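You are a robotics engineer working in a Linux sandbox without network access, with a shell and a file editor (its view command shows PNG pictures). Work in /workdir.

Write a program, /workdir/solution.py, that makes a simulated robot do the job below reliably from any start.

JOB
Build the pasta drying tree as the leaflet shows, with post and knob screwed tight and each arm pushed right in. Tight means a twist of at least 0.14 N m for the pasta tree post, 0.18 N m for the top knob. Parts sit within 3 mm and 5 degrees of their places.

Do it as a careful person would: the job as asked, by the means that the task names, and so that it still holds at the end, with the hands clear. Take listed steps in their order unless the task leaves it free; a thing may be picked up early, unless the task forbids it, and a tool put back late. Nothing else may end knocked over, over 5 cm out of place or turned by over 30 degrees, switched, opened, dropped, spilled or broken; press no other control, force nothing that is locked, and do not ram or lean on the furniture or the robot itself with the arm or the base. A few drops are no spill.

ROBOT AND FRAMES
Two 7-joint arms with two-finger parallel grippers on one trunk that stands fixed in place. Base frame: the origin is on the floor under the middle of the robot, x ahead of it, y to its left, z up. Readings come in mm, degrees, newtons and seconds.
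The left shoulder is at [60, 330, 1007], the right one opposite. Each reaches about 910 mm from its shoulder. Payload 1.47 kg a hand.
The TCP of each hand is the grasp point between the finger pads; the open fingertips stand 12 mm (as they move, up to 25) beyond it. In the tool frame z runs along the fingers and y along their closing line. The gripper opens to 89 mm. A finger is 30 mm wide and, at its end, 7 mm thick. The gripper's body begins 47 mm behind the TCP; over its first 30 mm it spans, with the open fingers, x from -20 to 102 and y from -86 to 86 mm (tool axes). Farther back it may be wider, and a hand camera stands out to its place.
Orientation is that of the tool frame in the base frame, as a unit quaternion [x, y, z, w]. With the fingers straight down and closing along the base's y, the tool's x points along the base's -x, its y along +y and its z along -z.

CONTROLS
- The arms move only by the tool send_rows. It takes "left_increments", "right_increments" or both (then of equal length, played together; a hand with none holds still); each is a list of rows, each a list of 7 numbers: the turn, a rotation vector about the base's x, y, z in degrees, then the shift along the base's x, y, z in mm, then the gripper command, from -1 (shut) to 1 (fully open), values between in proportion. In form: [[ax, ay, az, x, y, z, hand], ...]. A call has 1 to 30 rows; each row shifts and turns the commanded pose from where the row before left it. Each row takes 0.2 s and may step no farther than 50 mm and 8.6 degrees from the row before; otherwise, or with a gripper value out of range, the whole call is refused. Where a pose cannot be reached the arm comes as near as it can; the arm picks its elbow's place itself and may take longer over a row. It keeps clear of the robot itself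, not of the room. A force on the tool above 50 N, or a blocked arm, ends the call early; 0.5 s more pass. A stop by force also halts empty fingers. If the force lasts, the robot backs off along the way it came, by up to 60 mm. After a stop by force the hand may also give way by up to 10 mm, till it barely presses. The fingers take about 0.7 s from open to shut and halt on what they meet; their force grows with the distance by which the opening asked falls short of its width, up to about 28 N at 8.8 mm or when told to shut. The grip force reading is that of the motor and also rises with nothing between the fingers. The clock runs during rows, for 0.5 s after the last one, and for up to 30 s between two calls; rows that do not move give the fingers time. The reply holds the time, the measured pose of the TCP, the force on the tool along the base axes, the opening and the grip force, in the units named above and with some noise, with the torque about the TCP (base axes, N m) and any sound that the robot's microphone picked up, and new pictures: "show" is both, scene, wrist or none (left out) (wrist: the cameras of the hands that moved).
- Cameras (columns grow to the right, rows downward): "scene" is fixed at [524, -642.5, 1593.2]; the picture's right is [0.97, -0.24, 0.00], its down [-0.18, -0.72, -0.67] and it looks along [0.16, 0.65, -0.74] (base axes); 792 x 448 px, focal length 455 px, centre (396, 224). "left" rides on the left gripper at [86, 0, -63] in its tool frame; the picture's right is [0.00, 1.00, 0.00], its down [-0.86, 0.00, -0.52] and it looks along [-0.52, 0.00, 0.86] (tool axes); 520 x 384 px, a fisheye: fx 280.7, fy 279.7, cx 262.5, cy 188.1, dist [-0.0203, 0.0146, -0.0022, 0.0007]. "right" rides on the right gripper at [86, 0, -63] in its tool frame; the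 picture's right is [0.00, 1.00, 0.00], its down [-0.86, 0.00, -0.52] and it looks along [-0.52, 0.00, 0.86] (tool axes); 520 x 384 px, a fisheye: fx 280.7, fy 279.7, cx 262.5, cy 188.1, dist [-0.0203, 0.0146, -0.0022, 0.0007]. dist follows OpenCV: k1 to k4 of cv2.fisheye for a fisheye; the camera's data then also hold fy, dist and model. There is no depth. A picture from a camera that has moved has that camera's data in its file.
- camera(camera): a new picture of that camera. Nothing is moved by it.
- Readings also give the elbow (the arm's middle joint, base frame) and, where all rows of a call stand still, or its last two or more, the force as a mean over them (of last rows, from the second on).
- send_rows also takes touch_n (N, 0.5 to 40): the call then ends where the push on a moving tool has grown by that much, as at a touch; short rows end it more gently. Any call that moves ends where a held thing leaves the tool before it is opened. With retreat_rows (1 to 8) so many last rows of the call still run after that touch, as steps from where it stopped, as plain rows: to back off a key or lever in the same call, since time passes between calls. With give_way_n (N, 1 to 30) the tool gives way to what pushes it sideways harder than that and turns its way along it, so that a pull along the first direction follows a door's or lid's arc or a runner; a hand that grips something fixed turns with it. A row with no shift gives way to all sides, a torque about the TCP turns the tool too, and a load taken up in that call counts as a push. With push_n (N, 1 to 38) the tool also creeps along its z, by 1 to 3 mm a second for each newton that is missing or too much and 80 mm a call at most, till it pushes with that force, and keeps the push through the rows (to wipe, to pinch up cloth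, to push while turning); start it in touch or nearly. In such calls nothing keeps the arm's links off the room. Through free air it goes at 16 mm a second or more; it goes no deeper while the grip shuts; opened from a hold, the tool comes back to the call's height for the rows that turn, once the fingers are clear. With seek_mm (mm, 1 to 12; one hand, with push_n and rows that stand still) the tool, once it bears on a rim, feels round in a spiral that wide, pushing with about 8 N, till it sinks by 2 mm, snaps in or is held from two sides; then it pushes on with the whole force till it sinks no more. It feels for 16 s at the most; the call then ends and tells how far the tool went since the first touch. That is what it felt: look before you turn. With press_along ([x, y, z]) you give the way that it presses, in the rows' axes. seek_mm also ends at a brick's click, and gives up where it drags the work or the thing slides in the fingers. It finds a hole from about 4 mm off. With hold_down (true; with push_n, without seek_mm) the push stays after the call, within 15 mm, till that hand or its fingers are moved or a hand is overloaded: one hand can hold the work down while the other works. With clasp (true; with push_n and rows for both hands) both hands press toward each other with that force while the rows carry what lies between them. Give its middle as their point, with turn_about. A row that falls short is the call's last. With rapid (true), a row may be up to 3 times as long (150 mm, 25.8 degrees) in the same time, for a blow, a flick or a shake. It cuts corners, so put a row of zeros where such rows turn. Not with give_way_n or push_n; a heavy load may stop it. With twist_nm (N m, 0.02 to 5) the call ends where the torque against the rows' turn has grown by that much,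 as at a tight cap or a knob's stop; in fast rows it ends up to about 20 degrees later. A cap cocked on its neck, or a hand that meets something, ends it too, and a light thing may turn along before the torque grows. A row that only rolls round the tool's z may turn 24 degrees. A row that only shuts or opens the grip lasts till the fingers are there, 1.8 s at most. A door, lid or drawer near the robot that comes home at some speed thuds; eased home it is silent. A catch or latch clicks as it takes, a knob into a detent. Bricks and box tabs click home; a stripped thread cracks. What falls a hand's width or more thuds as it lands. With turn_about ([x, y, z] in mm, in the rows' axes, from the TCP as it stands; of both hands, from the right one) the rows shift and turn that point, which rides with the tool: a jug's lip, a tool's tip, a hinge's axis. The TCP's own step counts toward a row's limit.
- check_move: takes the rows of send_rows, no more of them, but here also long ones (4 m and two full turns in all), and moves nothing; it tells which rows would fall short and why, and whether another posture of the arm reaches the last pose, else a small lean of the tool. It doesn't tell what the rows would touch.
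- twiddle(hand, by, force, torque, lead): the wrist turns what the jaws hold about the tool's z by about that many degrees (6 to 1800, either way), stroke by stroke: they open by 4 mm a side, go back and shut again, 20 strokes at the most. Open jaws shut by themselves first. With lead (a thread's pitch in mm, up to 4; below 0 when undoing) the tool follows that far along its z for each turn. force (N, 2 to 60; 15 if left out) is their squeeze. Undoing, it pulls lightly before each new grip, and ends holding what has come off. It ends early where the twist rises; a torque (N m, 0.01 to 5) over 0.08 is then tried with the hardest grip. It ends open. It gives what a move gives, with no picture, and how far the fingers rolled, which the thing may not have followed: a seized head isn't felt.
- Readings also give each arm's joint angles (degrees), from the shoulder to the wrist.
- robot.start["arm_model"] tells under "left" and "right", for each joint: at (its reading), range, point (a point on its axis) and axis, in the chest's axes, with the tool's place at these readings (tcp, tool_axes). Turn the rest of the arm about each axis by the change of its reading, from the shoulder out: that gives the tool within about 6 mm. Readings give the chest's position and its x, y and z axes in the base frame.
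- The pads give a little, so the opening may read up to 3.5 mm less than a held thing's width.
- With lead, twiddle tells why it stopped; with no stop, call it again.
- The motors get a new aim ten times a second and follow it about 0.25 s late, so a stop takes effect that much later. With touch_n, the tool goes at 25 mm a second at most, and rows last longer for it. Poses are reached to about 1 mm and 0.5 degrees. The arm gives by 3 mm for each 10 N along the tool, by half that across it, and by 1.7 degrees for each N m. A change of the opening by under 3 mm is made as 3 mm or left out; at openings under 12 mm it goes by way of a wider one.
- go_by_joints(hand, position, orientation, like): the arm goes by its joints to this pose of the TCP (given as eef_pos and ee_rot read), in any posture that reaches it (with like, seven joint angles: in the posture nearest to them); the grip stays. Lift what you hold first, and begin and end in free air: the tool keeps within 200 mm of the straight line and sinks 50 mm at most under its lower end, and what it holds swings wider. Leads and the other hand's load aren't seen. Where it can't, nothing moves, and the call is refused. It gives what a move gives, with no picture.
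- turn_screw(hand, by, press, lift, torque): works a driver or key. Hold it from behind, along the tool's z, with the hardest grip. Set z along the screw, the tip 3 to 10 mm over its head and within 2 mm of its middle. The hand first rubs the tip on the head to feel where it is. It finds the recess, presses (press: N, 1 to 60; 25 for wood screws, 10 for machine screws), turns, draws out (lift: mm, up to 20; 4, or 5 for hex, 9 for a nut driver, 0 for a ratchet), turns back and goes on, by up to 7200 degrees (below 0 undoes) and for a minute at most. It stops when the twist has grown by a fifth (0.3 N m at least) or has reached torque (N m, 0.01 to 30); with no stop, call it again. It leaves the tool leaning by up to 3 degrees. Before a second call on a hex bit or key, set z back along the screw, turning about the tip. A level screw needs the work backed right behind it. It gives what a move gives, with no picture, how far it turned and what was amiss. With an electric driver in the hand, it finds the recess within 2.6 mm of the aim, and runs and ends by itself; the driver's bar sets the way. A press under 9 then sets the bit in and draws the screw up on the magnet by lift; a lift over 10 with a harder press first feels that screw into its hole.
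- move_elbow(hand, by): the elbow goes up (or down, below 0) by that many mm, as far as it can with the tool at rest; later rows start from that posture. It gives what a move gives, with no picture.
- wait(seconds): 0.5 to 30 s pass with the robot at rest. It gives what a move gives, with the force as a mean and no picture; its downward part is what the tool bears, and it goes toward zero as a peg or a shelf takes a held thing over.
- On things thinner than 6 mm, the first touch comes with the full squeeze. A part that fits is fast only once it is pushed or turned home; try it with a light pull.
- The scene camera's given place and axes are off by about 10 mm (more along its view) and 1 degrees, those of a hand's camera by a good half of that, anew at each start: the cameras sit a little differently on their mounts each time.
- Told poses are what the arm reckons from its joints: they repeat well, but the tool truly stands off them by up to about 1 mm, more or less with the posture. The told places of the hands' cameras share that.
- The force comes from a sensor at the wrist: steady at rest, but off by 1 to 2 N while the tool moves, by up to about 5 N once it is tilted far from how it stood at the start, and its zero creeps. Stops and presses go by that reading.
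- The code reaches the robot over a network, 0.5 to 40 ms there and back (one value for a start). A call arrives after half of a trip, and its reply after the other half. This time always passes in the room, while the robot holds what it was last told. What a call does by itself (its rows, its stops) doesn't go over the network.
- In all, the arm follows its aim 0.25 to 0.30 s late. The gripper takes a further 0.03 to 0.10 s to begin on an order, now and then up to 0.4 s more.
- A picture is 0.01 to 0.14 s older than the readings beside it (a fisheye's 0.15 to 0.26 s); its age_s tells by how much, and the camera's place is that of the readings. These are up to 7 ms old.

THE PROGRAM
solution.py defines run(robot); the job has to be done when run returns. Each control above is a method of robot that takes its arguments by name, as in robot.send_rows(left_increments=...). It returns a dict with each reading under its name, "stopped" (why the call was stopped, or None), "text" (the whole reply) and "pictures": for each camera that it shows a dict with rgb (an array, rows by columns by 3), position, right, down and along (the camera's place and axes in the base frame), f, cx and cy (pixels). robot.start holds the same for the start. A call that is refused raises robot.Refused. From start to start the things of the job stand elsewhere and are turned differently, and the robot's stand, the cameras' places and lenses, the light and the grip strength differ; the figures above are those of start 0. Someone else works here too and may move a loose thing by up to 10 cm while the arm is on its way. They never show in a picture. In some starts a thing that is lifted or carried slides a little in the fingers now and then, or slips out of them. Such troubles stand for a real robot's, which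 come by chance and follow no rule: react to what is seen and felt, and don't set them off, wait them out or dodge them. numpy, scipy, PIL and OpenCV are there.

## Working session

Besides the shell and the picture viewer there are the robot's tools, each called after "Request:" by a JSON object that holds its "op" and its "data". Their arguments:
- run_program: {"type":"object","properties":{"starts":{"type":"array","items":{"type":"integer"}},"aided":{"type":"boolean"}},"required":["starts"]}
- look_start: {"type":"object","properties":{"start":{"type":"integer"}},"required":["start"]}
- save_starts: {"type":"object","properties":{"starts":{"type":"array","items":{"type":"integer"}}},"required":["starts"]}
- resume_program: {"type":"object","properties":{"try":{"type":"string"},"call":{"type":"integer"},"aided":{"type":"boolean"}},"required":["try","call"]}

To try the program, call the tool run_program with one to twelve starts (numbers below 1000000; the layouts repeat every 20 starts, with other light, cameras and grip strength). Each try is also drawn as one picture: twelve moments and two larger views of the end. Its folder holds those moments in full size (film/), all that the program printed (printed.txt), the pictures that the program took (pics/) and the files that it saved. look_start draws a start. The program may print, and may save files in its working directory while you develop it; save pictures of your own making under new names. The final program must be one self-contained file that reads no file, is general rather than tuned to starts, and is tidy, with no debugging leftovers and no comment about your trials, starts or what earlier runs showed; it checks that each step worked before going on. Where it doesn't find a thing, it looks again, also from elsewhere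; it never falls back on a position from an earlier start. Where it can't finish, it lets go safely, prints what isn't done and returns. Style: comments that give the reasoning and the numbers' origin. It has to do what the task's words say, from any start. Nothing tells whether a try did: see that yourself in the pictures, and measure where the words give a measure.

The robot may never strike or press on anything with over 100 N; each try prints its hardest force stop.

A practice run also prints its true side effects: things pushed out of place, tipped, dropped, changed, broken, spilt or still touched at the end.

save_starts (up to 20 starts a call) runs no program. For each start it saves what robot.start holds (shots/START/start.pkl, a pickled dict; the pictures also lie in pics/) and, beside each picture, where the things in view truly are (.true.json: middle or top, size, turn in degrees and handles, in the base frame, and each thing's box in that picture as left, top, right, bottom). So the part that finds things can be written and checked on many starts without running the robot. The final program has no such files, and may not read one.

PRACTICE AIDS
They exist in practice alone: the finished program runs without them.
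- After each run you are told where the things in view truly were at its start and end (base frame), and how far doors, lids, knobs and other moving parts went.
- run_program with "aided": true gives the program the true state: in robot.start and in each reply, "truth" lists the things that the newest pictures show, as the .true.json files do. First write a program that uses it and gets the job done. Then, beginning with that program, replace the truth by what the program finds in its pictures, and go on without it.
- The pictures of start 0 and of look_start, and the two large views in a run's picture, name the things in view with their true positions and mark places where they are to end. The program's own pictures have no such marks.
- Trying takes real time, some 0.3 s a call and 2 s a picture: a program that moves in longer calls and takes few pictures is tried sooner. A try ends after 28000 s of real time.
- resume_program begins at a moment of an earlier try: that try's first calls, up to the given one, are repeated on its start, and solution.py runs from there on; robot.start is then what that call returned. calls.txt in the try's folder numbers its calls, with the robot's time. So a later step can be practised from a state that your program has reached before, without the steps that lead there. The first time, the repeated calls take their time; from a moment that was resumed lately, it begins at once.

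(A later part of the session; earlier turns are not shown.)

```bash
cd /workdir && cat src/c_view.py
```

```text
# ---------------------------------------------------------------- pictures

class View:
    """One picture of a hand camera, with the tool's pose and the fingers' gap at the time."""

    def __init__(self, picture, tool, gap, mount, tint):
        axes = np.column_stack([picture[key] for key in ("right", "down", "along")])
        self.told = Pose(picture["position"], Rotation.from_matrix(axes).as_matrix())
        self.focal = vec(picture["f"], picture["fy"])
        self.centre = vec(picture["cx"], picture["cy"])
        self.dist = np.array(picture["dist"])
        self.picture, self.rgb, self.tool, self.gap = picture, picture["rgb"], tool, gap
        self.remount(mount)

        r, g, b = cv2.split(cv2.GaussianBlur(self.rgb.astype(np.float32), (0, 0), 0.7))
        # Colour counts more than brightness in an edge, so shadows' borders are weak.
        self.tones = cv2.merge([r - b, r - g, 0.2 * (r + g + b)])
        # Log ratios don't change with the light's strength. Warmth: trays -0.2, fingers 0.1,
        # woods over 0.4. Redness over that of the table (`tint`): dark wood 0.24, knob over 0.5.
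        red, yellow = np.log((r + 8) / (g + 8)), np.log((g + 8) / (b + 8))
        self.warm = np.clip((red + yellow - 0.15) / 0.2, 0, 1)
        self.redness = red - 0.65 * yellow
        dark = np.clip((self.redness - tint - 0.08) / 0.1, 0, 1)
        bright = np.clip((self.redness - tint - 0.36) / 0.14, 0, 1)
        self.colours = {"pale": self.warm * (1 - dark), "dark": self.warm * (dark - bright),
                        "red": bright}

        # What the fingers, the lens's rim and the palm (at the bottom) hide. Before the mount
        # is known the fingers may stand 25 pixels off.
        mask = self.cover([tool(box(*b) * [1, side, 1]) for b in gripper_boxes(gap)
                           for side in (1, -1)], 3 if mount.any() else 25)
        rows, columns = np.indices(mask.shape)
        mask[np.hypot(columns - self.centre[0], rows - self.centre[1]) > 285] = 1
        mask[:3] = mask[-22:] = mask[:, :3] = mask[:, -3:] = 1
        self.blind = np.float32(mask)

    def remount(self, mount):
        """`mount` corrects the camera's told place: shift (mm) and turn (degrees), own axes."""
        self.eye = self.told * Pose(mount[:3], turn(mount[3:], 1))

    def project(self, points):
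        q = (points - self.eye.p) @ self.eye.R
        r = np.hypot(q[..., 0], q[..., 1]) + 1e-9
        angle = np.arctan2(r, q[..., 2])
        scale = angle * (1 + np.polyval([*self.dist[::-1], 0], angle ** 2)) / r
        return q[..., :2] * scale[..., None] * self.focal + self.centre

    @staticmethod
    def sample(image, pixels, outside=0.0):
        grid = np.float32(pixels).reshape(-1, pixels.shape[-2], 2)
        values = cv2.remap(image, grid, None, cv2.INTER_LINEAR, borderValue=outside)
        return values.reshape(pixels.shape[:-1] + image.shape[2:])

    def sees(self, points, others=()):
        """Which points are in the picture and behind neither the hand nor `others`."""
        seen = self.sample(self.blind, self.project(points), 1.0) < 0.1
        for part, pose in others:
            back = pose.inverse()
            seen &= ~part.hides(back(self.eye.p), back(points), 1.0)
        return seen

    def spread(self, line, step):
        """Points about `step` pixels apart along a polyline, with its direction there."""
        lengths = np.linalg.norm(np.diff(self.project(line), axis=0), axis=1) + 1e-9
        ends = np.cumsum(lengths)
        at = np.arange(min(step, ends[-1]) / 2, ends[-1], step)
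        i = np.searchsorted(ends, at)
        side = line[i + 1] - line[i]
        return line[i + 1] - side * ((ends[i] - at) / lengths[i])[:, None], unit(side)

    def silhouette(self, corners, step):
        """The outline of a convex solid: the hull of its corners as seen from the camera."""
        rays = unit(corners - self.eye.p)
        ahead = unit(rays.mean(0))
        across = unit(np.cross(self.eye.R[:, 1], ahead))
        flat = rays @ np.column_stack([across, np.cross(ahead, across)])
        flat *= 1000 / np.maximum(rays @ ahead, 0.02)[:, None]
        hull = cv2.convexHull(np.float32(flat), returnPoints=False)[:, 0]
        return self.spread(corners[np.append(hull, hull[0])], step)

    def cover(self, solids, margin=0):
        """The mask of the pixels that these solids fill."""
        mask = np.zeros(self.rgb.shape[:2], np.uint8)
        for corners in solids:
            outline = self.project(self.silhouette(corners, 3)[0])
            cv2.fillPoly(mask, [np.int32(np.round(outline))], 1)
        return cv2.dilate(mask, np.ones((2 * margin + 1,) * 2, np.uint8))

    def contour(self, part, pose, others=(), step=2.0):
        """Points of the part's outline and marks that can be seen, with their directions."""
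        pieces = [self.silhouette(pose(solid), step) for solid in part.solids]
        for line, normals in part.marks:
            line = pose(line)
            if np.all(normals @ pose.R.T @ unit(self.eye.p - line.mean(0)) > 0.25):
                pieces.append(self.spread(line, step))
        points, ways = (np.vstack(arrays) for arrays in zip(*pieces))
        seen = self.sees(points, others)
        if len(part.solids) > 1:
            back = pose.inverse()
            seen &= ~part.hides(back(self.eye.p), back(points), -0.3)
        return points[seen], ways[seen]

    def edges(self, points, ways, reach):
        """The strongest edge near each point, across its line: pixel, normal and strength."""
        pixels = self.project(points)
        normals = unit(self.project(points + 0.1 * ways) - pixels + 1e-12)[:, ::-1] * [1, -1]
        steps = np.arange(-reach - 1.5, reach + 1.6, 0.5)
        profile = self.sample(self.tones, pixels[:, None] + steps[:, None] * normals[:, None])
        slope = np.linalg.norm(profile[:, 3:] - profile[:, :-3], axis=2)
        steps = steps[:-3] + 0.75
        peaks = slope[:, 1:-1] * (slope[:, 1:-1] >= slope[:, :-2]) * (slope[:, 1:-1] > slope[:, 2:])
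        k = np.argmax(peaks / (1 + (steps[1:-1] / reach) ** 2), axis=1)
        n = np.arange(len(points))
        a, b, c = slope[n, k], slope[n, k + 1], slope[n, k + 2]
        offset = steps[k + 1] + 0.25 * np.clip((a - c) / np.minimum(a - 2 * b + c, -1e-6), -1, 1)
        return pixels + offset[:, None] * normals, normals, peaks[n, k]


# ---------------------------------------------------------------- fitting shapes to edges

def shifts(size, *ways):
    return [np.r_[size * np.asarray(way, float), 0, 0, 0] for way in ways]


def turns(size, *axes):
    return [np.r_[0, 0, 0, size * np.asarray(axis, float)] for axis in axes]


# Twists (shift, turn) that a fit may use; their size is about what the start may be off by.
SLIDE, RISE, SPIN = shifts(5, [1, 0, 0], [0, 1, 0]), shifts(3, UP), turns(5, UP)
WEAK_EDGE = 6.0     # the grain of the picture makes slopes of up to about 5


def robust_step(residuals, count, strength, reach):
    """One linearised least-squares step that discounts weak edges and far ones."""
    r = residuals(np.zeros(count))
    J = np.column_stack([(residuals(e * 0.01) - r) / 0.01 for e in np.eye(count)])
    x = np.zeros(count)
    for _ in range(10):
        w = np.clip(strength / 20, 0, 1) / (1 + ((r + J @ x) / (0.45 * reach)) ** 2) ** 2
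        x = -np.linalg.solve(J.T @ (J * w[:, None]) + 0.5 * np.eye(count), J.T @ (w * r))
    return x


def narrowing(reach):
    return [r for r in (16, 11, 7, 5, 3) if r <= reach] + [2, 2]


def agreement(view, part, pose, others=()):
    """The share of the visible contour that has an edge. The part's two ends and two flanks
    count alike, else any long strip would pass for an arm."""
    points, ways = view.contour(part, pose, others)
    if len(points) < 20:
        return 0.0
    pixels, normals, strength = view.edges(points, ways, 2)
    at = view.project(points)
    good = (np.linalg.norm(pixels - at, axis=1) < 1.0) & (strength > WEAK_EDGE)
    if abs(pose.axis[2]) > 0.7:
        return float(good.mean())
    local = pose.inverse()(points)
    flank = np.abs(ways @ pose.axis) > 0.7
    side = np.where(flank, (points - pose.p) @ np.cross(pose.axis, view.eye.p - pose.p), local[:, 2])
    groups = [good[(flank == f) & ((side > 0) == s)] for f in (0, 1) for s in (0, 1)]
    shares = [g.mean() for g in groups if len(g) >= 3]
    return float(0.7 * np.mean(shares) + 0.3 * min(shares))


def fit(views, part, pose, freedom, reach=7, others=()):
    """Moves the part by the `freedom` twists till its contour lies on the pictures' edges.
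    Returns the pose and its agreement with the last picture."""
    freedom = np.array(freedom)
    for r in narrowing(reach):
        matches = []
        for view in views:
            points, ways = view.contour(part, pose, others)
            if len(points) < 20:
                return pose, 0.0
            matches.append((view, pose.inverse()(points), *view.edges(points, ways, r)))

        def residuals(x):
            moved = pose.nudged(x @ freedom)
            return np.concatenate([np.sum((view.project(moved(local)) - pixels) * normals, 1)
                                   for view, local, pixels, normals, _ in matches])

        strength = np.concatenate([m[-1] for m in matches])
        pose = pose.nudged(robust_step(residuals, len(freedom), strength, r) @ freedom)
    return pose, agreement(views[-1], part, pose, others)


def colour_share(view, part, pose, others=()):
    """How much of the part's place has the part's colour; 0 if little of it is in view."""
    solids = [pose(solid) for solid in part.solids]
    outline = np.vstack([view.silhouette(solid, 3)[0] for solid in solids])
    covered = view.cover([p(s) for other, p in others for s in other.solids])
    place = (view.cover(solids) > covered) & (view.blind < 0.5)
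    if view.sees(outline, others).mean() < 0.3 or not place.any():
        return 0.0
    return float(view.colours[part.colour][place].mean())


def calibrate(views, foot):
    """The camera's mount from pictures of the foot taken with open fingers. The fingers tie
    the camera to the tool, the foot seen from several sides settles how it is turned.
    Returns the mount, the foot's pose and the worst agreement of a picture."""
    first = views[0]
    # The fingers are dark and stay put: the pictures' brightest pixels show them alone.
    fingers = View(dict(first.picture, rgb=np.max([v.rgb for v in views], axis=0)),
                   first.tool, first.gap, np.zeros(6), 0)
    y = first.gap / 2
    pads = [box((-14.75, 14.75), (s * (y + 0.45), s * (y + 8.1)), (-40, 11)) for s in (1, -1)]
    sizes = vec(6, 6, 6, 0.6, 0.6, 0.6, 8, 8)
    state = np.zeros(8)

    def apply(x):
        for view in views + [fingers]:
            view.remount(x[:6])
        return vec(x[6], x[7], 0)

    for round_, reach in enumerate((16, 11, 7, 3, 7, 5, 3, 2, 2)):
        shift = apply(state)
        matches = []
        for view in views:
            points, ways = view.contour(FOOT, foot.shifted(shift))
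            keep = points[:, 2] > (TABLE_Z + 5 if reach < 5 else 0)     # the base lies in shadow
            if keep.any():
                matches.append((view, points[keep] - shift, 1,
                                *view.edges(points[keep], ways[keep], reach)))
        for pad in pads if round_ > 3 else ():
            points, ways = fingers.silhouette(fingers.tool(pad), 1.0)
            local = fingers.tool.inverse()(points)
            # Only near its tip is the pad free of the knuckle; its corners are rounded.
            keep = ((local[:, 2] > np.where(local[:, 0] > 0, 2, -25))
                    & (np.linalg.norm(local[:, None] - pad, axis=2).min(1) > 1.5))
            matches.append((fingers, points[keep], 0,
                            *fingers.edges(points[keep], ways[keep], reach)))

        def residuals(x):
            moved = apply(state + x * sizes)
            return np.concatenate([np.sum((view.project(points + k * moved) - pixels) * normals, 1)
                                   for view, points, k, pixels, normals, _ in matches])

        state += sizes * robust_step(residuals, 8, np.concatenate([m[-1] for m in matches]), reach)
    foot = foot.shifted(apply(state))
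    return state[:6], foot, min(agreement(view, FOOT, foot) for view in views)


# ---------------------------------------------------------------- finding loose parts

def resting_poses(part):
    """The ways a part may rest, each as poses at the origin, one for each yaw to try."""
    def upright(step, period):
        return [standing([0, 0, TRAY_Z - part.low], a) for a in np.arange(0, period, step)]

    def on_side(step, period, z):
        return [lying([0, 0, z], a) for a in np.arange(0, period, step)]

    if part is FOOT:
        return [[standing([0, 0, TABLE_Z])]]
    if part is POST:            # the racks hold its axis 22 above the tray, an arm's 17
        return [on_side(3, 360, TRAY_Z + 22)]
    if part in (LONG, SHORT):
        return [on_side(3, 180, TRAY_Z + 17)]
    if part.sides:
        return [upright(10, 360 / part.sides)]
    return [upright(1, 1), on_side(20, 180 if part is SPACER else 360, TRAY_Z + part.width / 2)]


def footprint_kernel(part, pose, cell):
    """Weights that give the colour within the part's footprint less that in a band round it."""
    half = int(np.abs(pose(np.vstack(part.solids))[:, :2]).max() / cell) + 5
    fine = np.zeros((4 * (2 * half + 1),) * 2, np.uint8)
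    for solid in part.solids:
        corners = np.int32(np.round((pose(solid)[:, :2] / cell + half) * 4 + 1.5))
        cv2.fillConvexPoly(fine, cv2.convexHull(corners), 1)
    away = cv2.distanceTransform(1 - fine, cv2.DIST_L2, 3) * cell / 4
    inside, band = (cv2.resize(np.float32(m), None, fx=0.25, fy=0.25, interpolation=cv2.INTER_AREA)
                    for m in (fine, (away > 2) & (away < 8)))
    return inside / inside.sum() - band / band.sum()


def guesses(view, part, poses, count, others, cell=2.0):
    """The `count` places where the picture, seen from above, best shows the part's footprint."""
    xs, ys = np.arange(440, 1000, cell), view.eye.p[1] + np.arange(-420, 420, cell)
    level = poses[0](vec(0, 0, part.high if part.colour == "dark" else 0))[2]
    pixels = view.project(np.stack([*np.meshgrid(xs, ys), np.full((len(ys), len(xs)), level)], -1))
    hidden = np.maximum(view.blind, view.cover([p(s) for o, p in others for s in o.solids]))
    plan = view.sample((view.colours[part.colour] - 0.3) * (1 - hidden), pixels)
    best, which = np.full(plan.shape, -1, np.float32), np.zeros(plan.shape, int)
    for i, pose in enumerate(poses):
        score = cv2.filter2D(plan, -1, footprint_kernel(part, pose, cell))
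        which[score > best] = i
        best = np.maximum(best, score)
    found = []
    while len(found) < count and best.max() > 0.25:
        row, column = np.unravel_index(np.argmax(best), best.shape)
        pose = poses[which[row, column]].shifted(vec(xs[column], ys[row], 0))
        found.append(pose)
        for solid in part.solids:
            corners = cv2.convexHull(np.int32((pose(solid)[:, :2] - [xs[0], ys[0]]) / cell))
            cv2.fillConvexPoly(best, corners, -1)
            cv2.polylines(best, [corners], True, -1, 5)
    return found


def between_ends(view, part, pose):
    """Slides a long part along its axis to where most of it has its colour."""
    line = pose(np.outer(np.arange(part.low - 30, part.high + 30), UP))
    colour = view.sample((view.colours[part.colour] - 0.5) * (1 - view.blind), view.project(line))
    sums = np.convolve(colour, np.ones(int(part.length)), "valid")
    offsets = np.arange(len(sums)) - 30
    return pose.shifted(pose.axis * offsets[np.argmax(sums - 0.02 * np.abs(offsets))])


def refit(view, part, pose, others=()):
    """Fits a resting part near `pose`. Returns the pose and a score, 0 if it isn't there."""
    freedom = SLIDE + (SPIN if part.sides or pose.axis[2] < 0.9 else [])
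    pose, score = fit([view], part, pose, freedom, 7, others)
    if part.length > 100 and score < 0.9:
        again = fit([view], part, between_ends(view, part, pose), freedom, 5, others)
        pose, score = max((pose, score), again, key=lambda f: f[1])
    return pose, score if score > 0.62 and colour_share(view, part, pose, others) > 0.5 else 0.0


def find(view, part, count=1, others=()):
    """Up to `count` such parts in the picture, the clearest first."""
    fits = [refit(view, part, guess, others) for poses in resting_poses(part)
            for guess in guesses(view, part, poses, count + 2, others)]
    found = []
    for pose, score in sorted(fits, key=lambda f: -f[1]):
        if score and all(norm(pose.p - other.p) > 0.8 * part.width for other in found):
            found.append(pose)
    return found[:count]


def table_tint(view):
    """The redness of the table, which is most of what is warm in an overview."""
    return float(np.median(view.redness[(view.warm > 0.9) & (view.blind < 0.5)]))



def free_spot(views, wish, radius, cell=4.0):
    """The place nearest to `wish` with bare table for that radius round it, or None.
    The floor may be wooden too, so the table counts only as far as the trays stand on it."""
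    xs, ys = np.arange(400, 900, cell), np.arange(-300, 300, cell)
    plan = np.stack([*np.meshgrid(xs, ys), np.full((len(ys), len(xs)), TABLE_Z)], -1)
    shown = [np.where(view.sample(view.blind, view.project(plan), 1.0) < 0.1,
                      view.sample(view.warm, view.project(plan)), 2) for view in views]
    warm = cv2.medianBlur(np.uint8(100 * np.min(shown, axis=0)), 7)
    free = (warm > 50) & (warm <= 100) & (xs >= xs[np.argmax((warm <= 50).mean(0) > 0.1)])
    spots = plan[cv2.distanceTransform(np.pad(np.uint8(free), 1), cv2.DIST_L2, 5)[1:-1, 1:-1]
                 > radius / cell]
    return min(spots, key=lambda p: norm(p - wish), default=None)
```

```bash
cd /workdir && cat src/d_hand.py src/e_tree.py
```

```text
# ---------------------------------------------------------------- a hand

class Setback(Exception):
    """A step didn't work out this time."""


class Shortfall(Setback):
    """The arm couldn't get there from its present posture."""


WIDE = 88.8     # the fingers' full opening
POSTURE = vec(-100, 35, 95, 125, -35, 50, 0)


def facing(tool):
    """The azimuth that a tool pose made by lean() looks towards."""
    return azimuth_of(tool.R[:, 1]) + 90


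def hand_boxes(gap):
    """Both fingers, the palm with the camera, and the wrist, as boxes in the tool frame."""
    fingers = gripper_boxes(gap)
    mirrored = [(xs, (-ys[1], -ys[0]), zs) for xs, ys, zs in fingers]
    return fingers + mirrored + [((-20, 102), (-45, 45), (-77, -47)),
                                 ((-45, 110), (-50, 50), (-130, -77)),
                                 ((-50, 50), (-50, 50), (-300, -130))]


def clearance(tool, gap, points):
    """How far the nearest of the points is from the hand."""
    if not len(points):
        return np.inf
    boxes = np.array(hand_boxes(gap), float)
    local = tool.inverse()(points)[:, None]
    outside = np.maximum(np.maximum(boxes[..., 0] - local, local - boxes[..., 1]), 0)
    return float(np.linalg.norm(outside, axis=2).min())


class Hand:
    def __init__(self, robot, side, readings):
        self.robot, self.side, self.readings = robot, side, readings
        self.sign = 1 if side == LEFT else -1
        self.shoulder = vec(60, 330 * self.sign, 1007)
        self.opening = WIDE
        self.mount, self.tint = np.zeros(6), 0.0
        self.part, self.hold = None, None       # what it holds, and that in the tool frame
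        self.origin = None                      # the tool pose that puts it back

    def reading(self, name):
        return np.array(self.readings[f"{self.side}_{name}"], float)

    @property
    def pose(self):
        return Pose(self.reading("eef_pos"), Rotation.from_quat(self.reading("ee_rot")).as_matrix())

    @property
    def gap(self):
        return float(self.reading("finger_gap"))

    @property
    def load(self):
        """What the hand holds, as a list of (part, pose)."""
        return [(self.part, self.pose * self.hold)] if self.part else []

    def bearing(self, point):
        return azimuth_of(point - self.shoulder)

    def reaches(self, tool):
        """From the arm's model: the wrist lies 247 behind the TCP and 76 off the tool's line,
        and gets 649 from the shoulder. 630 keeps the elbow bent."""
        q = tool.inverse()(self.shoulder) + vec(0, 0, 247)
        return np.hypot(np.hypot(q[0], q[1]) - 76, q[2]) < 630

    def within_reach(self, tool):
        """The pose, drawn level towards the shoulder as far as that takes."""
        way = -heading(self.bearing(tool.p))
        return tool.shifted(way * next((d for d in range(0, 300, 5)
                                        if self.reaches(tool.shifted(way * d))), 0))

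    def rows(self, start, goal, step, turn_step=8.0):
        twist = np.r_[turn_between(start.R, goal.R), goal.p - start.p]
        count = int(max(1, np.ceil(norm(twist[:3]) / turn_step), np.ceil(norm(twist[3:]) / step)))
        return [twist / count] * count

    def send(self, rows, **options):
        """Plays rows of (turn, shift) with the present opening. Tells whether they were stopped."""
        grip = min(self.opening / (WIDE / 2) - 1, 1.0)
        rows = [[*map(float, row), float(grip)] for row in rows]
        for i in range(0, len(rows), 30):
            reply = self.robot.send_rows(**{self.side + "_increments": rows[i:i + 30]}, **options)
            self.readings.update(reply)
            if reply["stopped"]:
                break
        if self.part and (self.gap < self.part.width / 3 or "left the" in str(reply["stopped"])):
            name, self.part = self.part.name, None
            raise Setback(f"the {name} slipped out of the fingers")
        return bool(reply["stopped"])

    def move(self, *goals, step=40.0, exact=False):
        """Goes through free air by way of the goals. The arm sags by 1 to 3 mm, differently
        from place to place, so an exact move ends with corrections."""
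        path = [self.pose, *goals]
        rows = [row for a, b in zip(path, path[1:]) for row in self.rows(a, b, step)]
        for _ in range(3 if exact else 1):
            if self.send(rows + [np.zeros(6)] * exact):
                raise Setback(f"the {self.side} hand met something on its way")
            rows = self.rows(self.pose, goals[-1], step)
            if norm(rows[0][3:]) < 0.6 and norm(rows[0][:3]) < 0.35:
                break
        if norm(self.pose.p - goals[-1].p) > 15:
            raise Shortfall(f"the {self.side} hand fell short of its aim")

    def shift(self, by, step=20.0):
        self.move(self.pose.shifted(by), step=step)

    def feel(self, by, force, step=5.0):
        """Shifts till it touches something with that force. Tells whether it did."""
        return self.send(self.rows(self.pose, self.pose.shifted(by), step), touch_n=force)

    def stir(self, radius, press):
        """One small level circle, pressing that many mm on downwards."""
        path = [vec(0, 0, 0), *(radius * heading(a) - press * UP for a in range(0, 361, 45)),
                -press * UP]
        self.send([np.r_[0, 0, 0, step] for step in np.diff(path, axis=0)])

    def swing(self, centre, degrees, step=8.0, **options):
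        """Turns about the vertical line through `centre`. Tells whether it was stopped."""
        count = int(np.ceil(abs(degrees) / step))
        return self.send([vec(0, 0, degrees / count, 0, 0, 0)] * count,
                         turn_about=at_height(centre - self.pose.p, 0).tolist(), **options)

    def open(self, width):
        self.part, self.opening = None, width
        self.send([np.zeros(6)])

    def shut_on(self, width):
        """Shuts the fingers. Tells whether they met something that wide (the pads give 3.5)."""
        self.open(0)
        return -4.5 < self.gap - width < 3

    def look(self):
        """A picture may be 0.26 s older than its readings, so the hand has to be at rest."""
        for _ in range(4):
            before = self.pose
            self.send([np.zeros(6)])
            if norm(self.pose.p - before.p) < 0.6:
                break
        picture = self.robot.camera(camera=self.side)["pictures"][self.side]
        return View(picture, self.pose, self.gap, self.mount, self.tint)

    def take_posture(self, goal):
        """Goes to the goal by the joints, which otherwise drift towards their stops. The elbow
        ends leaning outwards: under an upright upper arm the joints whirl."""
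        joints = self.reading("joint angles")
        if norm(self.pose.p - goal.p) < 20 and np.abs(joints - POSTURE).max() < 25:
            return
        try:
            self.readings.update(self.robot.go_by_joints(
                hand=self.side, position=goal.p.tolist(), like=POSTURE.tolist(),
                orientation=Rotation.from_matrix(goal.R).as_quat().tolist()))
        except self.robot.Refused:
            self.move(goal)


# ---------------------------------------------------------------- the tree so far

ARM_OF = {HEX: LONG, SQUARE: SHORT}
SEAT = 10.5     # an arm that is right in ends this far from the tree's axis


def surface(things):
    """Points on the (part, pose) pairs, close enough together to check a hand's clearance."""
    points = [np.empty((0, 3))]
    for part, pose in things:
        for solid in part.solids:
            low, high = solid[:, 2].min(), solid[:, 2].max()
            if part.sides:
                base = solid[:part.sides]
                solid = np.vstack(np.linspace(base, np.roll(base, 1, axis=0), 8, endpoint=False))
            else:
                radius = np.linalg.norm(solid[:, :2], axis=1).max()
                solid = ring(radius, 0, int(8 + radius))
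            heights = np.linspace(low, high, int((high - low) / 8) + 2)
            points += [pose(solid * [1, 1, 0] + z * UP) for z in heights]
    return np.vstack(points)


class Tree:
    """What has been built, in a frame under the foot's middle that turns with the hubs."""

    def __init__(self, foot):
        self.frame = foot
        self.stack = {FOOT: standing([0, 0, 0])}
        self.arms = set()       # the filled holes, as (hub, number)

    def point(self, z):
        return at_height(self.frame.p, z)

    def pose_of(self, part):
        return self.frame * self.stack[part]

    def add(self, part, yaw=0.0, above=0.0):
        self.stack[part] = self.frame.inverse() * standing(self.point(TREE_Z[part] + above), yaw)

    def free_holes(self, hub):
        return [hole for hole in range(hub.sides) if (hub, hole) not in self.arms]

    def hole_azimuth(self, hub, hole):
        """The way in which an arm is pushed into that hole."""
        return self.pose_of(hub).yaw + hole * 360 / hub.sides

    def arm_pose(self, hub, hole, tip=SEAT, roll=0.0):
        """An arm in line with the hole, its tip that far from the axis, rolled about itself."""
        azimuth = self.hole_azimuth(hub, hole)
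        centre = self.pose_of(hub).p - heading(azimuth) * (tip + ARM_OF[hub].length / 2)
        return lying(centre, azimuth) * standing([0, 0, 0], roll)

    def arm_things(self):
        return [(ARM_OF[hub], self.arm_pose(hub, hole)) for hub, hole in self.arms]

    def things(self):
        return [(part, self.pose_of(part)) for part in self.stack] + self.arm_things()

    def shape(self, parts):
        """These parts of the stack as one."""
        places = [(part, self.stack[part]) for part in parts]
        return Part("tree", "dark", 200, [pose(s) for part, pose in places for s in part.solids],
                    [(pose(line), normals @ pose.R.T)
                     for part, pose in places for line, normals in part.marks])

    def locate(self, view, others=(), spin=False, reach=11):
        """Brings the frame up to date from a picture; its turn only with `spin`, which needs
        a good view of a hub. Tells whether the tree was seen there."""
        freedom = SLIDE + (SPIN if spin and HEX in self.stack else [])
        frame, score = fit([view], self.shape(self.stack), self.frame, freedom, reach,
                           self.arm_things() + list(others))
        if score > 0.5:
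            self.frame = frame
        return score > 0.5

    def measure(self, view, part, freedom):
        """Fits one part of the stack by itself. Returns its pose and its agreement."""
        pose = self.pose_of(part)
        others = [(other, place) for other, place in self.things() if other is not part]
        pose, score = fit([view], part, pose, freedom, 7, others)
        return pose, score * (colour_share(view, part, pose, others) > 0.5)
```

```bash
cd /workdir && sed -n 1,420p src/f_job.py
```

```text
# ---------------------------------------------------------------- grasps

HIGH = 1085.0       # at this height the fingers pass over the finished tree
HOVER = 55.0        # from this far over a grasp they pass over whatever lies in the trays
CAMERA = vec(86, 0, -63)


def aimed_at(target, azimuth, tilt, distance):
    """The tool pose whose camera has the target in the middle of its picture."""
    R = lean(azimuth, tilt)
    return Pose(target - R @ (distance * vec(-0.52, 0, 0.86) + CAMERA), R)


def grasps(hand, part, pose, tilt):
    """The tool poses and openings that take a resting part so that it can be fitted, best first.
    The TCP lies over the part's middle so that the fingertips keep 2 mm off the tray."""
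    ahead = hand.bearing(pose.p)
    if part is POST:        # fingers down, so that the post stands upright in a level hand
        azimuth = azimuth_of(pose.axis)
        return [(Pose(pose(vec(0, 0, -30)) + 8 * UP, lean(azimuth, 0)), 48)]
    if part in (LONG, SHORT):
        azimuth = ahead + wrap(azimuth_of(pose.axis) - ahead, 180)
        return [(Pose(pose.p + 13.5 * UP, lean(azimuth, tilt)), 24)]
    if part.sides:          # across a pair of faces
        period = 360 / part.sides
        first = ahead + wrap(pose.yaw + 90 - ahead, period)
        azimuths = first + period * vec(0, 1, -1, 2, -2)
    else:
        azimuths = ahead + vec(0, 20, -20, 40, -40, 60, -60, 80, -80)
    rise = {SPACER: 12, KNOB: 15}.get(part, 16)
    return [(Pose(pose.p + rise * UP, lean(azimuth, tilt)), part.width + spare)
            for spare in (24, 12) for azimuth in sorted(azimuths, key=lambda a: abs(a - ahead))]


def arm_hold(backwards):
    """An arm's pose in the tool frame, with its tip ahead of the fingers or behind them."""
    tool = Pose(13.5 * UP, lean(180, 25) if backwards else lean(0, 45))
    return tool.inverse() * lying([0, 0, 0], 0)


def centred(hold, part):
    """A part's pose in the tool frame once the fingers have drawn it to their middle."""
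    R = hold.R
    if part.length > 100:       # along the pads, pointing forward
        axis = unit(hold.axis * [1, 0, 1]) * np.sign(hold.axis[0])
        R = np.column_stack([np.cross([0, -1, 0], axis), [0, -1, 0], axis])
    if part.sides:
        R = R @ turn(UP, wrap(azimuth_of(R[1]), 360 / part.sides))
    return Pose(hold.p * [1, 0, 1], R)


# ---------------------------------------------------------------- the job

class Job:
    def __init__(self, robot):
        readings = dict(robot.start)
        self.left, self.right = (Hand(robot, side, readings) for side in (LEFT, RIGHT))
        self.tree = None
        self.trays = {}
        self.overviews = []
        self.tried = None       # the part or the hole that an unfinished step was working on

    # ---- getting about

    def park(self, hand):
        """Out of the other hand's way, beside the shoulder."""
        spot = Pose([540, 480 * hand.sign, HIGH], lean(0, 31))
        if norm(hand.pose.p - spot.p) > 20:
            with suppress(Shortfall):
                self.rise(hand)
                hand.move(spot)
        hand.take_posture(spot)

    def call(self, hand):
        """Gets the hand ready for a step."""
        self.park(self.right if hand is self.left else self.left)
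        self.park(hand)
        return hand

    def rise(self, hand, z=HIGH):
        """Straight up, or towards the shoulder where the arm's reach asks for it."""
        tool = hand.pose
        if tool.p[2] < z - 10:
            hand.move(hand.within_reach(Pose(at_height(tool.p, z), tool.R)), step=30)

    def calibrate(self, hand):
        for y in (120, 0, 240, -120):
            hand.move(Pose([560, y * hand.sign, 1060], lean(0, 31)))
            view = hand.look()
            hand.tint = table_tint(view)
            view = View(view.picture, view.tool, view.gap, hand.mount, hand.tint)
            for foot in guesses(view, FOOT, resting_poses(FOOT)[0], 1, ()):
                if colour_share(view, FOOT, foot) < 0.6:
                    continue
                views = [view]
                # The foot falls in another part of each picture: azimuth, tilt, distance, aim.
                for azimuth, tilt, distance, aside in ((-35, 50, 300, (0, 70)), (0, 20, 260, (-40, 0)),
                                                       (35, 45, 300, (0, -70)), (0, 45, 230, (20, 0))):
                    azimuth += hand.bearing(foot.p)
                    target = standing(foot.p, azimuth)(vec(*aside, 28))
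                    hand.move(aimed_at(target, azimuth, tilt, distance))
                    views.append(hand.look())
                mount, foot, score = calibrate(views, foot)
                if score > 0.3:     # lower if the foot was moved between the pictures
                    hand.mount = mount
                    self.overviews.append(views[0])
                    return foot
        raise Setback("the foot wasn't found")

    def get_ready(self):
        for hand in (self.left, self.right):
            hand.take_posture(Pose([540, 480 * hand.sign, HIGH], lean(0, 31)))
        for hand in (self.right, self.left):
            foot = self.calibrate(self.call(hand))
        self.tree = Tree(foot)
        # The trays lie to the two sides of the foot.
        self.trays = {hand: foot.p + vec(0, 310 * hand.sign, 0) for hand in (self.left, self.right)}

    # ---- picking up

    def survey(self, hand, part):
        """Looks over the hand's tray, then round it, till such a part is seen. Returns their
        poses, nearest to the tree first, and the other loose parts."""
        kinds = (POST, LONG) if hand is self.left else (HEX, SQUARE, SPACER, KNOB, SHORT)
        for dx, dy in ((0, 0), (-70, -130), (70, 110), (70, -130), (-70, 110)):
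            spot = self.trays[hand] + vec(dx - 96, dy * hand.sign, 0)
            self.rise(hand)
            hand.move(Pose(at_height(spot, 1070), lean(0, 22)))
            view, built = hand.look(), self.tree.things()
            loose = [(kind, pose) for kind in kinds if self.missing(kind)
                     for pose in find(view, kind, self.missing(kind), built)]
            poses = [pose for kind, pose in loose if kind is part]
            if poses:
                return sorted(poses, key=lambda p: norm((p.p - self.tree.frame.p)[:2])), loose
        raise Setback(f"no {part.name} was found")

    def missing(self, part):
        if part in (LONG, SHORT):
            hub = HEX if part is LONG else SQUARE
            return hub.sides - sum(filled is hub for filled, _ in self.tree.arms)
        return int(part not in self.tree.stack)

    def choose_grasp(self, hand, part, pose, tilt, neighbours, spoilt):
        """The first grasp in reach that keeps the hand clear of everything else."""
        points = surface(neighbours + self.tree.things())
        for tool, opening in grasps(hand, part, pose, tilt):
            path = [tool.shifted(UP * z) for z in (0, 20, HOVER)]
            if (all(hand.reaches(p) and clearance(p, opening, points) > 2 for p in path)
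                    and not any(norm(tool.p - s.p) < 5 and norm(turn_between(s.R, tool.R)) < 5
                                for s in spoilt)):
                return tool, opening
        return None

    def pick(self, hand, part, tilt):
        spoilt = []
        for _ in range(8):
            poses, loose = self.survey(hand, part)
            for pose in poses:
                neighbours = [thing for thing in loose if thing[1] is not pose]
                if self.choose_grasp(hand, part, pose, tilt, neighbours, spoilt):
                    if self.take(hand, part, pose, tilt, neighbours, spoilt):
                        return
                    break
        raise Setback(f"the {part.name} couldn't be picked up")

    def take(self, hand, part, pose, tilt, neighbours, spoilt):
        """Someone may move the part meanwhile, so it is looked at again from just above and
        from between the fingers. Tells whether it is in the hand."""
        tool, hand.opening = self.choose_grasp(hand, part, pose, tilt, neighbours, spoilt)
        hand.move(hand.within_reach(Pose(at_height(tool.p, 1000), lean(facing(tool), 40))),
                  tool.shifted(HOVER * UP))
        pose, score = refit(hand.look(), part, pose)
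        grasp = score and self.choose_grasp(hand, part, pose, tilt, neighbours, spoilt)
        if not grasp:
            return False
        tool, hand.opening = grasp
        hand.move(tool.shifted(HOVER * UP), exact=True)
        if hand.feel(-HOVER * UP, 4):
            spoilt.append(tool)
        else:
            hand.move(tool, exact=True)
            seen, score = refit(hand.look(), part, pose)
            if score and norm(seen.p - pose.p) < 3:
                hold = centred(hand.pose.inverse() * seen, part)
                if hand.shut_on(part.width):
                    hand.part, hand.hold, hand.origin = part, hold, hand.pose
                    hand.shift(HOVER * UP, step=12)
                    return True
                hand.open(grasp[1])
        hand.shift(HOVER * UP)
        return False

    def put_back(self, hand):
        """Sets what the hand holds down where it was taken."""
        origin, width = hand.origin, hand.part.width
        self.rise(hand)
        hand.move(hand.within_reach(Pose(at_height(origin.p, 1000), origin.R)), step=30)
        hand.move(origin.shifted(HOVER * UP), exact=True)
        hand.feel(-(HOVER + 3) * UP, 4)
        hand.open(width + 14)
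        hand.shift(HOVER * UP)

    def check_hold(self, hand, view):
        """A part may slide between the pads or turn about their closing line. One picture tells
        that only roughly, so the hold is changed only for one that fits it much better."""
        tool, part = view.tool, hand.part
        freedom = shifts(2, tool.R[:, 0], tool.R[:, 2])
        if part not in (KNOB, SPACER):      # these show a tilt too poorly
            freedom += turns(2, tool.R[:, 1])
        pose, score = fit([view], part, tool * hand.hold, freedom, 11)
        if score > max(0.6, agreement(view, part, tool * hand.hold) + 0.4):
            hand.hold = tool.inverse() * pose

    def sight_tree(self, hand, spin=False):
        """Looks at the tree, and at what the hand holds, from where the hand is."""
        view = hand.look()
        if hand.part:
            self.check_hold(hand, view)
        if not self.tree.locate(view, hand.load, spin):
            raise Setback("the tree isn't where it was")
        return view

    # ---- the stack

    def over_tree(self, hand, z, azimuth, back=0.0):
        """The tool pose that holds its part upright on the tree's axis, or `back` short of it."""
        tool = standing(self.tree.point(z)) * hand.hold.inverse()
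        return tool.swung(self.tree.frame.p, azimuth - facing(tool)).shifted(-back * heading(azimuth))

    def lower(self, hand, z):
        """Lowers the part till it rests, which has to be at about that height. Where it catches
        on an edge, ever wider circles find the way; the foot would slide under a harder search."""
        def left():
            return hand.load[0][1].p[2] - z

        catches, level = 0, np.inf
        for _ in range(15):
            if left() < 10 or not hand.feel((7 - left()) * UP, 4):
                hand.feel(-(left() + 4) * UP, 3, step=1.5)
            catches, level = catches + 1 if level - left() < 2 else 1, left()
            if level < 2.5 or catches > 3:
                break
            hand.stir(catches + 0.5, 2)
        if abs(left()) > 2.5:
            raise Setback(f"the {hand.part.name} didn't go on")

    def inspect(self, hand, part, above=0.0):
        """Looks at a part of the stack from the side, then from two other sides if need be.
        Tells whether it is there, standing about that much over its final height."""
        tree = self.tree
        spot = tree.point(TREE_Z[HEX if part is POST else min(part, SPACER, key=TREE_Z.get)])
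        for aside in (0, 25, -25):
            self.rise(hand)
            hand.move(aimed_at(spot, hand.bearing(spot) + aside, 70, 230))
            view = self.sight_tree(hand, spin=True)
            pose, score = tree.measure(view, part, SLIDE + RISE + (SPIN if part.sides else []))
            if score > 0.5 and abs(pose.p[2] - TREE_Z[part] - above) < 3.5:
                if part is SQUARE:
                    tree.add(part, pose.yaw)
                return True
        return False

    def confirm(self, hand, part, above=0.0):
        """Takes the part into the tree's model, provided that it is seen there."""
        self.tree.add(part, above=above)
        seen = False
        try:
            seen = self.inspect(hand, part, above)
        finally:
            if not seen:
                del self.tree.stack[part]
        return seen

    def set_post(self):
        hand = self.call(self.left)
        if self.tried is POST and self.confirm(hand, POST, above=5):
            return
        self.pick(hand, POST, 0)
        azimuth = hand.bearing(self.tree.frame.p)
        hand.move(Pose(at_height(hand.pose.p - vec(40, 0, 0), 930), lean(facing(hand.pose), 20)),
                  step=25)
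        hand.move(self.over_tree(hand, 945, azimuth, back=100), step=25)
        self.sight_tree(hand)
        self.tried = POST
        hand.move(self.over_tree(hand, 945, azimuth), self.over_tree(hand, 927, azimuth),
                  step=20, exact=True)
        self.lower(hand, TREE_Z[POST] + 5)
        hand.open(60)
        hand.shift(-70 * heading(azimuth))
        if not self.confirm(hand, POST, above=5):
            raise Setback("the post isn't seen on the foot")

    def bring_near(self):
        """Stands the foot and the post where each hand reaches all round them."""
        tree = self.tree
        spot = free_spot(self.overviews, vec(640, 40, TABLE_Z), 115)
        if spot is None or norm(spot - tree.frame.p) < 15:
            return
        hand = self.call(min(self.left, self.right, key=lambda h: norm(h.shoulder - tree.frame.p)))
        azimuth = hand.bearing(tree.frame.p)

        def at(z):
            return Pose(tree.point(z), lean(azimuth, 35))

        hand.opening = 45
        hand.move(at(HIGH).shifted(-60 * heading(azimuth)), at(1040).shifted(-60 * heading(azimuth)))
        self.sight_tree(hand)
        hand.move(at(1040), at(1000), step=20, exact=True)
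        if not hand.shut_on(16):        # the post's thin part
            raise Setback("the fingers missed the post")
        hand.shift(12 * UP, step=4)
        hand.shift(spot - tree.frame.p, step=8)
        tree.frame = Pose(spot, tree.frame.R)
        hand.move(at(999), step=2, exact=True)
        hand.open(45)
        if not self.inspect(hand, POST):
            raise Setback("the post isn't seen at its new place")

    def thread(self, part):
        """Puts a hub, the spacer or the knob on the post. Each hub gets a hole that points
        straight away from the robot: then none lies right behind the post for either shoulder."""
        hand, tree = self.call(self.right), self.tree
        above = 6 if part is KNOB else 0
        if self.tried is part and self.confirm(hand, part, above):
            return
        # The six-sided hub goes far down the post, which must pass the palm.
        self.pick(hand, part, 56 if part is HEX else 40)
        z = TREE_Z[POST] + 130 - part.low + 10      # the post's stud ends 130 over its middle
        azimuth = hand.bearing(tree.frame.p)
        if part.sides:
            yaw = (self.over_tree(hand, z, azimuth) * hand.hold).yaw
            wanted = wrap(tree.pose_of(HEX).yaw, 30) if part is SQUARE else 0
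            azimuth += wrap(wanted - yaw, 360 / part.sides)
        stand_off = self.over_tree(hand, z, azimuth, back=70)
        self.rise(hand, stand_off.p[2] + 10)
        hand.move(stand_off, step=30)
        self.sight_tree(hand)
        self.tried = part
        hand.move(self.over_tree(hand, z, azimuth), step=20, exact=True)
        self.lower(hand, TREE_Z[part] + above)
        hand.open(part.width + 20)
        if not self.confirm(hand, part, above):
            raise Setback(f"the {part.name} isn't seen on the post")

    def stroke(self, hand, width, degrees, step, twist):
        """Grips, turns clockwise and lets go. Returns after how many degrees the twist had grown
        by that much, or None. The arm keeps to the axis only within 2 mm, which nearly tips the
        tree; pressing down by 3 mm, about 4 N, keeps the foot flat and in its place."""
        if not hand.shut_on(width):
            raise Setback("the fingers missed what they were to turn")
        start = facing(hand.pose)
        hand.send([vec(0, 0, 0, 0, 0, -3)])
        # The sensor's zero shifts by up to 0.07 N m in 40 degrees, so each piece starts afresh.
        pieces = int(np.ceil(degrees / 40))
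        stopped = any(hand.swing(self.tree.frame.p, -degrees / pieces, step, twist_nm=twist)
                      for _ in range(pieces))
        turned = wrap(start - facing(hand.pose))
        hand.send([vec(0, 0, 0, 0, 0, 3)])
        hand.open(width + 14)
        return turned if stopped else None

    def screw(self, part, turns_needed, twist):
        """Turns the post or the knob clockwise, stroke by stroke, till it takes that twist.
        The post is taken by its thick part, since the fingers would slip on the thin one."""
        tree = self.tree
        z, tilt, play = (885, 75, 5) if part is POST else (TREE_Z[KNOB] + 15, 35, 6)

        def at(azimuth, height):
            return Pose(tree.point(height), lean(azimuth, tilt))

        def span(hand):
            ahead = hand.bearing(tree.frame.p)
            return [ahead + a for a in range(-60, 61, 4) if hand.reaches(at(ahead + a, z + play))]

        hands = (self.left, self.right) if part is POST else (self.right, self.left)
        hand = self.call(max(hands, key=lambda h: len(span(h))))
        start, sweep = span(hand)[-1], np.ptp(span(hand))
        middle = start - sweep / 2
        stand_off = at(middle, z + 40).shifted(-70 * heading(middle))
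        self.rise(hand)
        hand.opening = part.width + 24
        hand.move(Pose(at_height(stand_off.p, HIGH), stand_off.R), stand_off)
        self.sight_tree(hand)
        hand.move(at(middle, z + 40), at(middle, z + play), step=20)
        for count in range(int(360 * (turns_needed + 3) / sweep)):
            above = max(0.0, 1 - count * sweep / 360 / turns_needed) * play
            tree.add(part, above=above)
            hand.move(at(start, z + above), exact=True)
            stiff = self.stroke(hand, part.width, sweep, 8.0, 0.13) is not None
            if stiff or count % 3 == 0:
                hand.move(at(middle, z + above))
                self.sight_tree(hand)
            # It is tight once a slow stroke meets the whole twist almost without turning.
            for _ in range(3 * stiff):
                hand.move(at(middle, z + above), exact=True)
                turned = self.stroke(hand, part.width, 30, 1.0, twist)
                if turned is None:
                    break
                if turned < 8:
                    tree.add(part)
                    hand.move(stand_off, step=20)
                    if self.inspect(hand, part):
                        return
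                    raise Setback(f"the {part.name} is stiff, but isn't seen to be right down")
        raise Setback(f"the {part.name} didn't get tight")

    # ---- the arms
    # They are a sliding fit and creep out at each jolt, so the tree stays put from here on.

    def aside(self, hand, hub, hole):
        """Where the hole lies as seen from the shoulder: 0 is right behind the post."""
        return wrap(self.tree.hole_azimuth(hub, hole) + 180 - hand.bearing(self.tree.frame.p))

    def plan_arm(self, hand, hub, hole):
        """A near hole is reached from above with the arm's tip ahead. For the others the tip
        is the end behind the fingers, and the hand rolls about the arm to pass beside the tree.
        Returns whether the arm is held so, and the roll."""
        aside = self.aside(hand, hub, hole)
        backwards = abs(aside) < 135
        points = surface([thing for thing in self.tree.things()
```

```bash
cd /workdir && sed -n 420,600p src/f_job.py
```

```text
        points = surface([thing for thing in self.tree.things()
                          if norm(thing[1].p - self.tree.arm_pose(hub, hole).p) > 1])
        for roll in np.sign(aside) * vec(60, 70, 50, 80, 40) if backwards else [0]:
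            seated, clear = (self.tree.arm_pose(hub, hole, tip, roll) * arm_hold(backwards).inverse()
                             for tip in (SEAT, 45))
            if hand.reaches(clear) and clearance(seated, 30, points) > 8:
                return backwards, roll
        raise Setback(f"a hole of the {hub.name} can't be reached")

    def beside(self, hub, hole, plan, tip, away):
        """The tool pose for an arm with its tip there, drawn that far away from the arm's line."""
        backwards, roll = plan
        pose = self.tree.arm_pose(hub, hole, tip, roll)
        return pose.shifted(-away * pose.R[:, 0]) * arm_hold(backwards).inverse()

    def come_down(self, hand, goal):
        """Goes over the tree's top to a place beside it."""
        self.rise(hand)
        hand.move(Pose(at_height(goal.p, max(goal.p[2], HIGH + 40)), goal.R), goal, step=30)

    def tip(self, hand, hub, hole):
        """How far the tip of the held arm is from the tree's axis."""
        way = heading(self.tree.hole_azimuth(hub, hole))
        return (self.tree.pose_of(hub).p - hand.load[0][1].p) @ way - hand.part.length / 2

    def push(self, hand, hub, hole):
        """Pushes the held arm on till it stops; the tree tips at 4 N. Tells whether it is
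        well inside the hub."""
        way = heading(self.tree.hole_azimuth(hub, hole))
        for _ in range(3):
            touched = hand.feel(way * (self.tip(hand, hub, hole) - SEAT + 6), 3, step=1.5)
            tip = self.tip(hand, hub, hole)
            if not SEAT + 2 < tip < hub.width / 2 - 4:      # else it is in the hole and rubs
                break
        return touched and tip < hub.width / 2 - 8

    def enter(self, hand, hub, hole, roll):
        """Feels the held arm into the hole. It slides in freely from within about 1 mm, and from
        a little more above, since it can dip between the pads."""
        tree, clear = self.tree, hub.width / 2 + 4
        way = heading(tree.hole_azimuth(hub, hole))
        side = np.cross(UP, way)
        for aside, above in ((0, 1.2), (0, 2.6), (0, 0), (1.3, 1.5), (-1.3, 1.5), (0, 4), (0, -1.4),
                             (1.3, 3.5), (-1.3, 3.5), (1.3, 0), (-1.3, 0), (2.5, 1.5), (-2.5, 1.5)):
            start = tree.arm_pose(hub, hole, clear, roll).shifted(aside * side + above * UP)
            hand.move(start * hand.hold.inverse(), step=10, exact=True)
            if self.push(hand, hub, hole):
                return
            hand.shift(-way * (clear - self.tip(hand, hub, hole)), step=5)
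        hand.shift(-way * 15)
        raise Setback(f"a {hand.part.name} didn't go in")

    def sight_arm(self, hand, hub, hole):
        """Returns how far the arm's tip is from the axis, or None if there is no arm."""
        tree, part = self.tree, ARM_OF[hub]
        view = self.sight_tree(hand, spin=True)
        expected = tree.arm_pose(hub, hole).shifted(-3 * UP)
        others = [(other, pose) for other, pose in tree.things() if norm(pose.p - expected.p) > 5]
        freedom = shifts(5, expected.axis) + shifts(1, expected.R[:, 1], UP) + turns(1, UP, expected.R[:, 1])
        pose, score = max((fit([view], part, expected.shifted(-out * expected.axis), freedom, 7, others)
                           for out in (0, 7, 14)), key=lambda f: f[1])
        if score < 0.55 or colour_share(view, part, pose, others) < 0.5:
            return None
        return (tree.pose_of(hub).p - pose.p) @ expected.axis - part.length / 2

    def regrip(self, hand, hub, hole, plan, tip):
        """Takes hold of an arm that is in the hub, and pushes it on."""
        part = ARM_OF[hub]
        away, tool = (self.beside(hub, hole, plan, tip, away).shifted(-2 * UP) for away in (40, 0))
        hand.opening = 30
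        hand.move(away, exact=True)
        if hand.feel(tool.p - away.p, 3) or not hand.shut_on(part.width):
            raise Setback(f"the fingers missed the {part.name}")
        hand.part, hand.hold, hand.origin = part, arm_hold(plan[0]), None
        self.push(hand, hub, hole)

    def add_arm(self, hand, hub):
        """The farthest free hole comes first, so that no arm is in the hand's way."""
        tree, part = self.tree, ARM_OF[hub]
        self.call(hand)
        hole, tip = self.tried, None
        if hole is None:
            hole = min(tree.free_holes(hub), key=lambda h: abs(self.aside(hand, hub, h)))
        backwards, roll = plan = self.plan_arm(hand, hub, hole)

        def lookout(holding):
            """From here the camera sees the hub past the fingers, and the arm's outer end."""
            tip = 70 if not backwards else -part.length / 2 - 25 if holding else 40 - part.length / 2
            return self.beside(hub, hole, plan, tip, 130)

        if self.tried is not None:
            hand.opening = 60
            self.come_down(hand, lookout(False))
            tip = self.sight_arm(hand, hub, hole)
        if tip is None:
            tree.arms.discard((hub, hole))
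            self.pick(hand, part, 25 if backwards else 45)
            if backwards:
                hand.hold = hand.hold * Pose([0, 0, 0], turn([1, 0, 0], 180))
            self.come_down(hand, lookout(True))
            self.sight_tree(hand, spin=True)
            self.tried = hole
            hand.move(self.beside(hub, hole, plan, 50, 35), self.beside(hub, hole, plan, 42, 0), step=25)
            self.enter(hand, hub, hole, roll)
            hand.origin = None
        else:
            self.regrip(hand, hub, hole, plan, tip)
        tree.arms.add((hub, hole))
        hand.open(30)
        hand.move(self.beside(hub, hole, plan, SEAT + 1, 40), step=15)
        hand.opening = 60
        hand.move(lookout(False), step=30)
        limit = SEAT + (2.5 if tip is None else 4)
        tip = self.sight_arm(hand, hub, hole)
        if tip is None or tip > limit:
            raise Setback(f"a {part.name} isn't seen to be right in")

    # ---- the whole

    def back_off(self):
        """Leaves both hands empty and parked: loose parts go back, the tree is let go."""
        for hand in (self.left, self.right):
            for _ in range(3):
                with suppress(Setback):
                    if hand.part and hand.origin:
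                        self.put_back(hand)
                    if not hand.opening:
                        hand.open(min(hand.gap + 20, WIDE))
                    self.park(hand)
                    break

    def attempt(self, step, *details):
        self.tried = None
        for tries_left in range(6)[::-1]:
            try:
                return step(*details)
            except Setback:
                self.back_off()
                if not tries_left:
                    raise

    def steps(self):
        """The leaflet's steps. The twists lie 0.06 N m over the job's, for the sensor's error."""
        yield "finding the foot", self.get_ready
        yield "the post on the foot", self.set_post
        yield "the post tight", self.screw, POST, 4, 0.2
        yield "the tree in reach", self.bring_near
        for part in (HEX, SPACER, SQUARE, KNOB):
            yield f"the {part.name} on the post", self.thread, part
        yield "the knob tight", self.screw, KNOB, 6, 0.25
        for hand, hub in ((self.left, HEX), (self.right, SQUARE)):
            for number in range(hub.sides):
                yield f"{ARM_OF[hub].name} {number + 1}", self.add_arm, hand, hub


def run(robot):
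    job = Job(robot)
    steps = list(job.steps())
    try:
        while steps:
            job.attempt(*steps[0][1:])
            steps.pop(0)
    except Setback as trouble:
        print(f"Gave up: {trouble}. Not done:", ", ".join(step[0] for step in steps))
    job.back_off()
```

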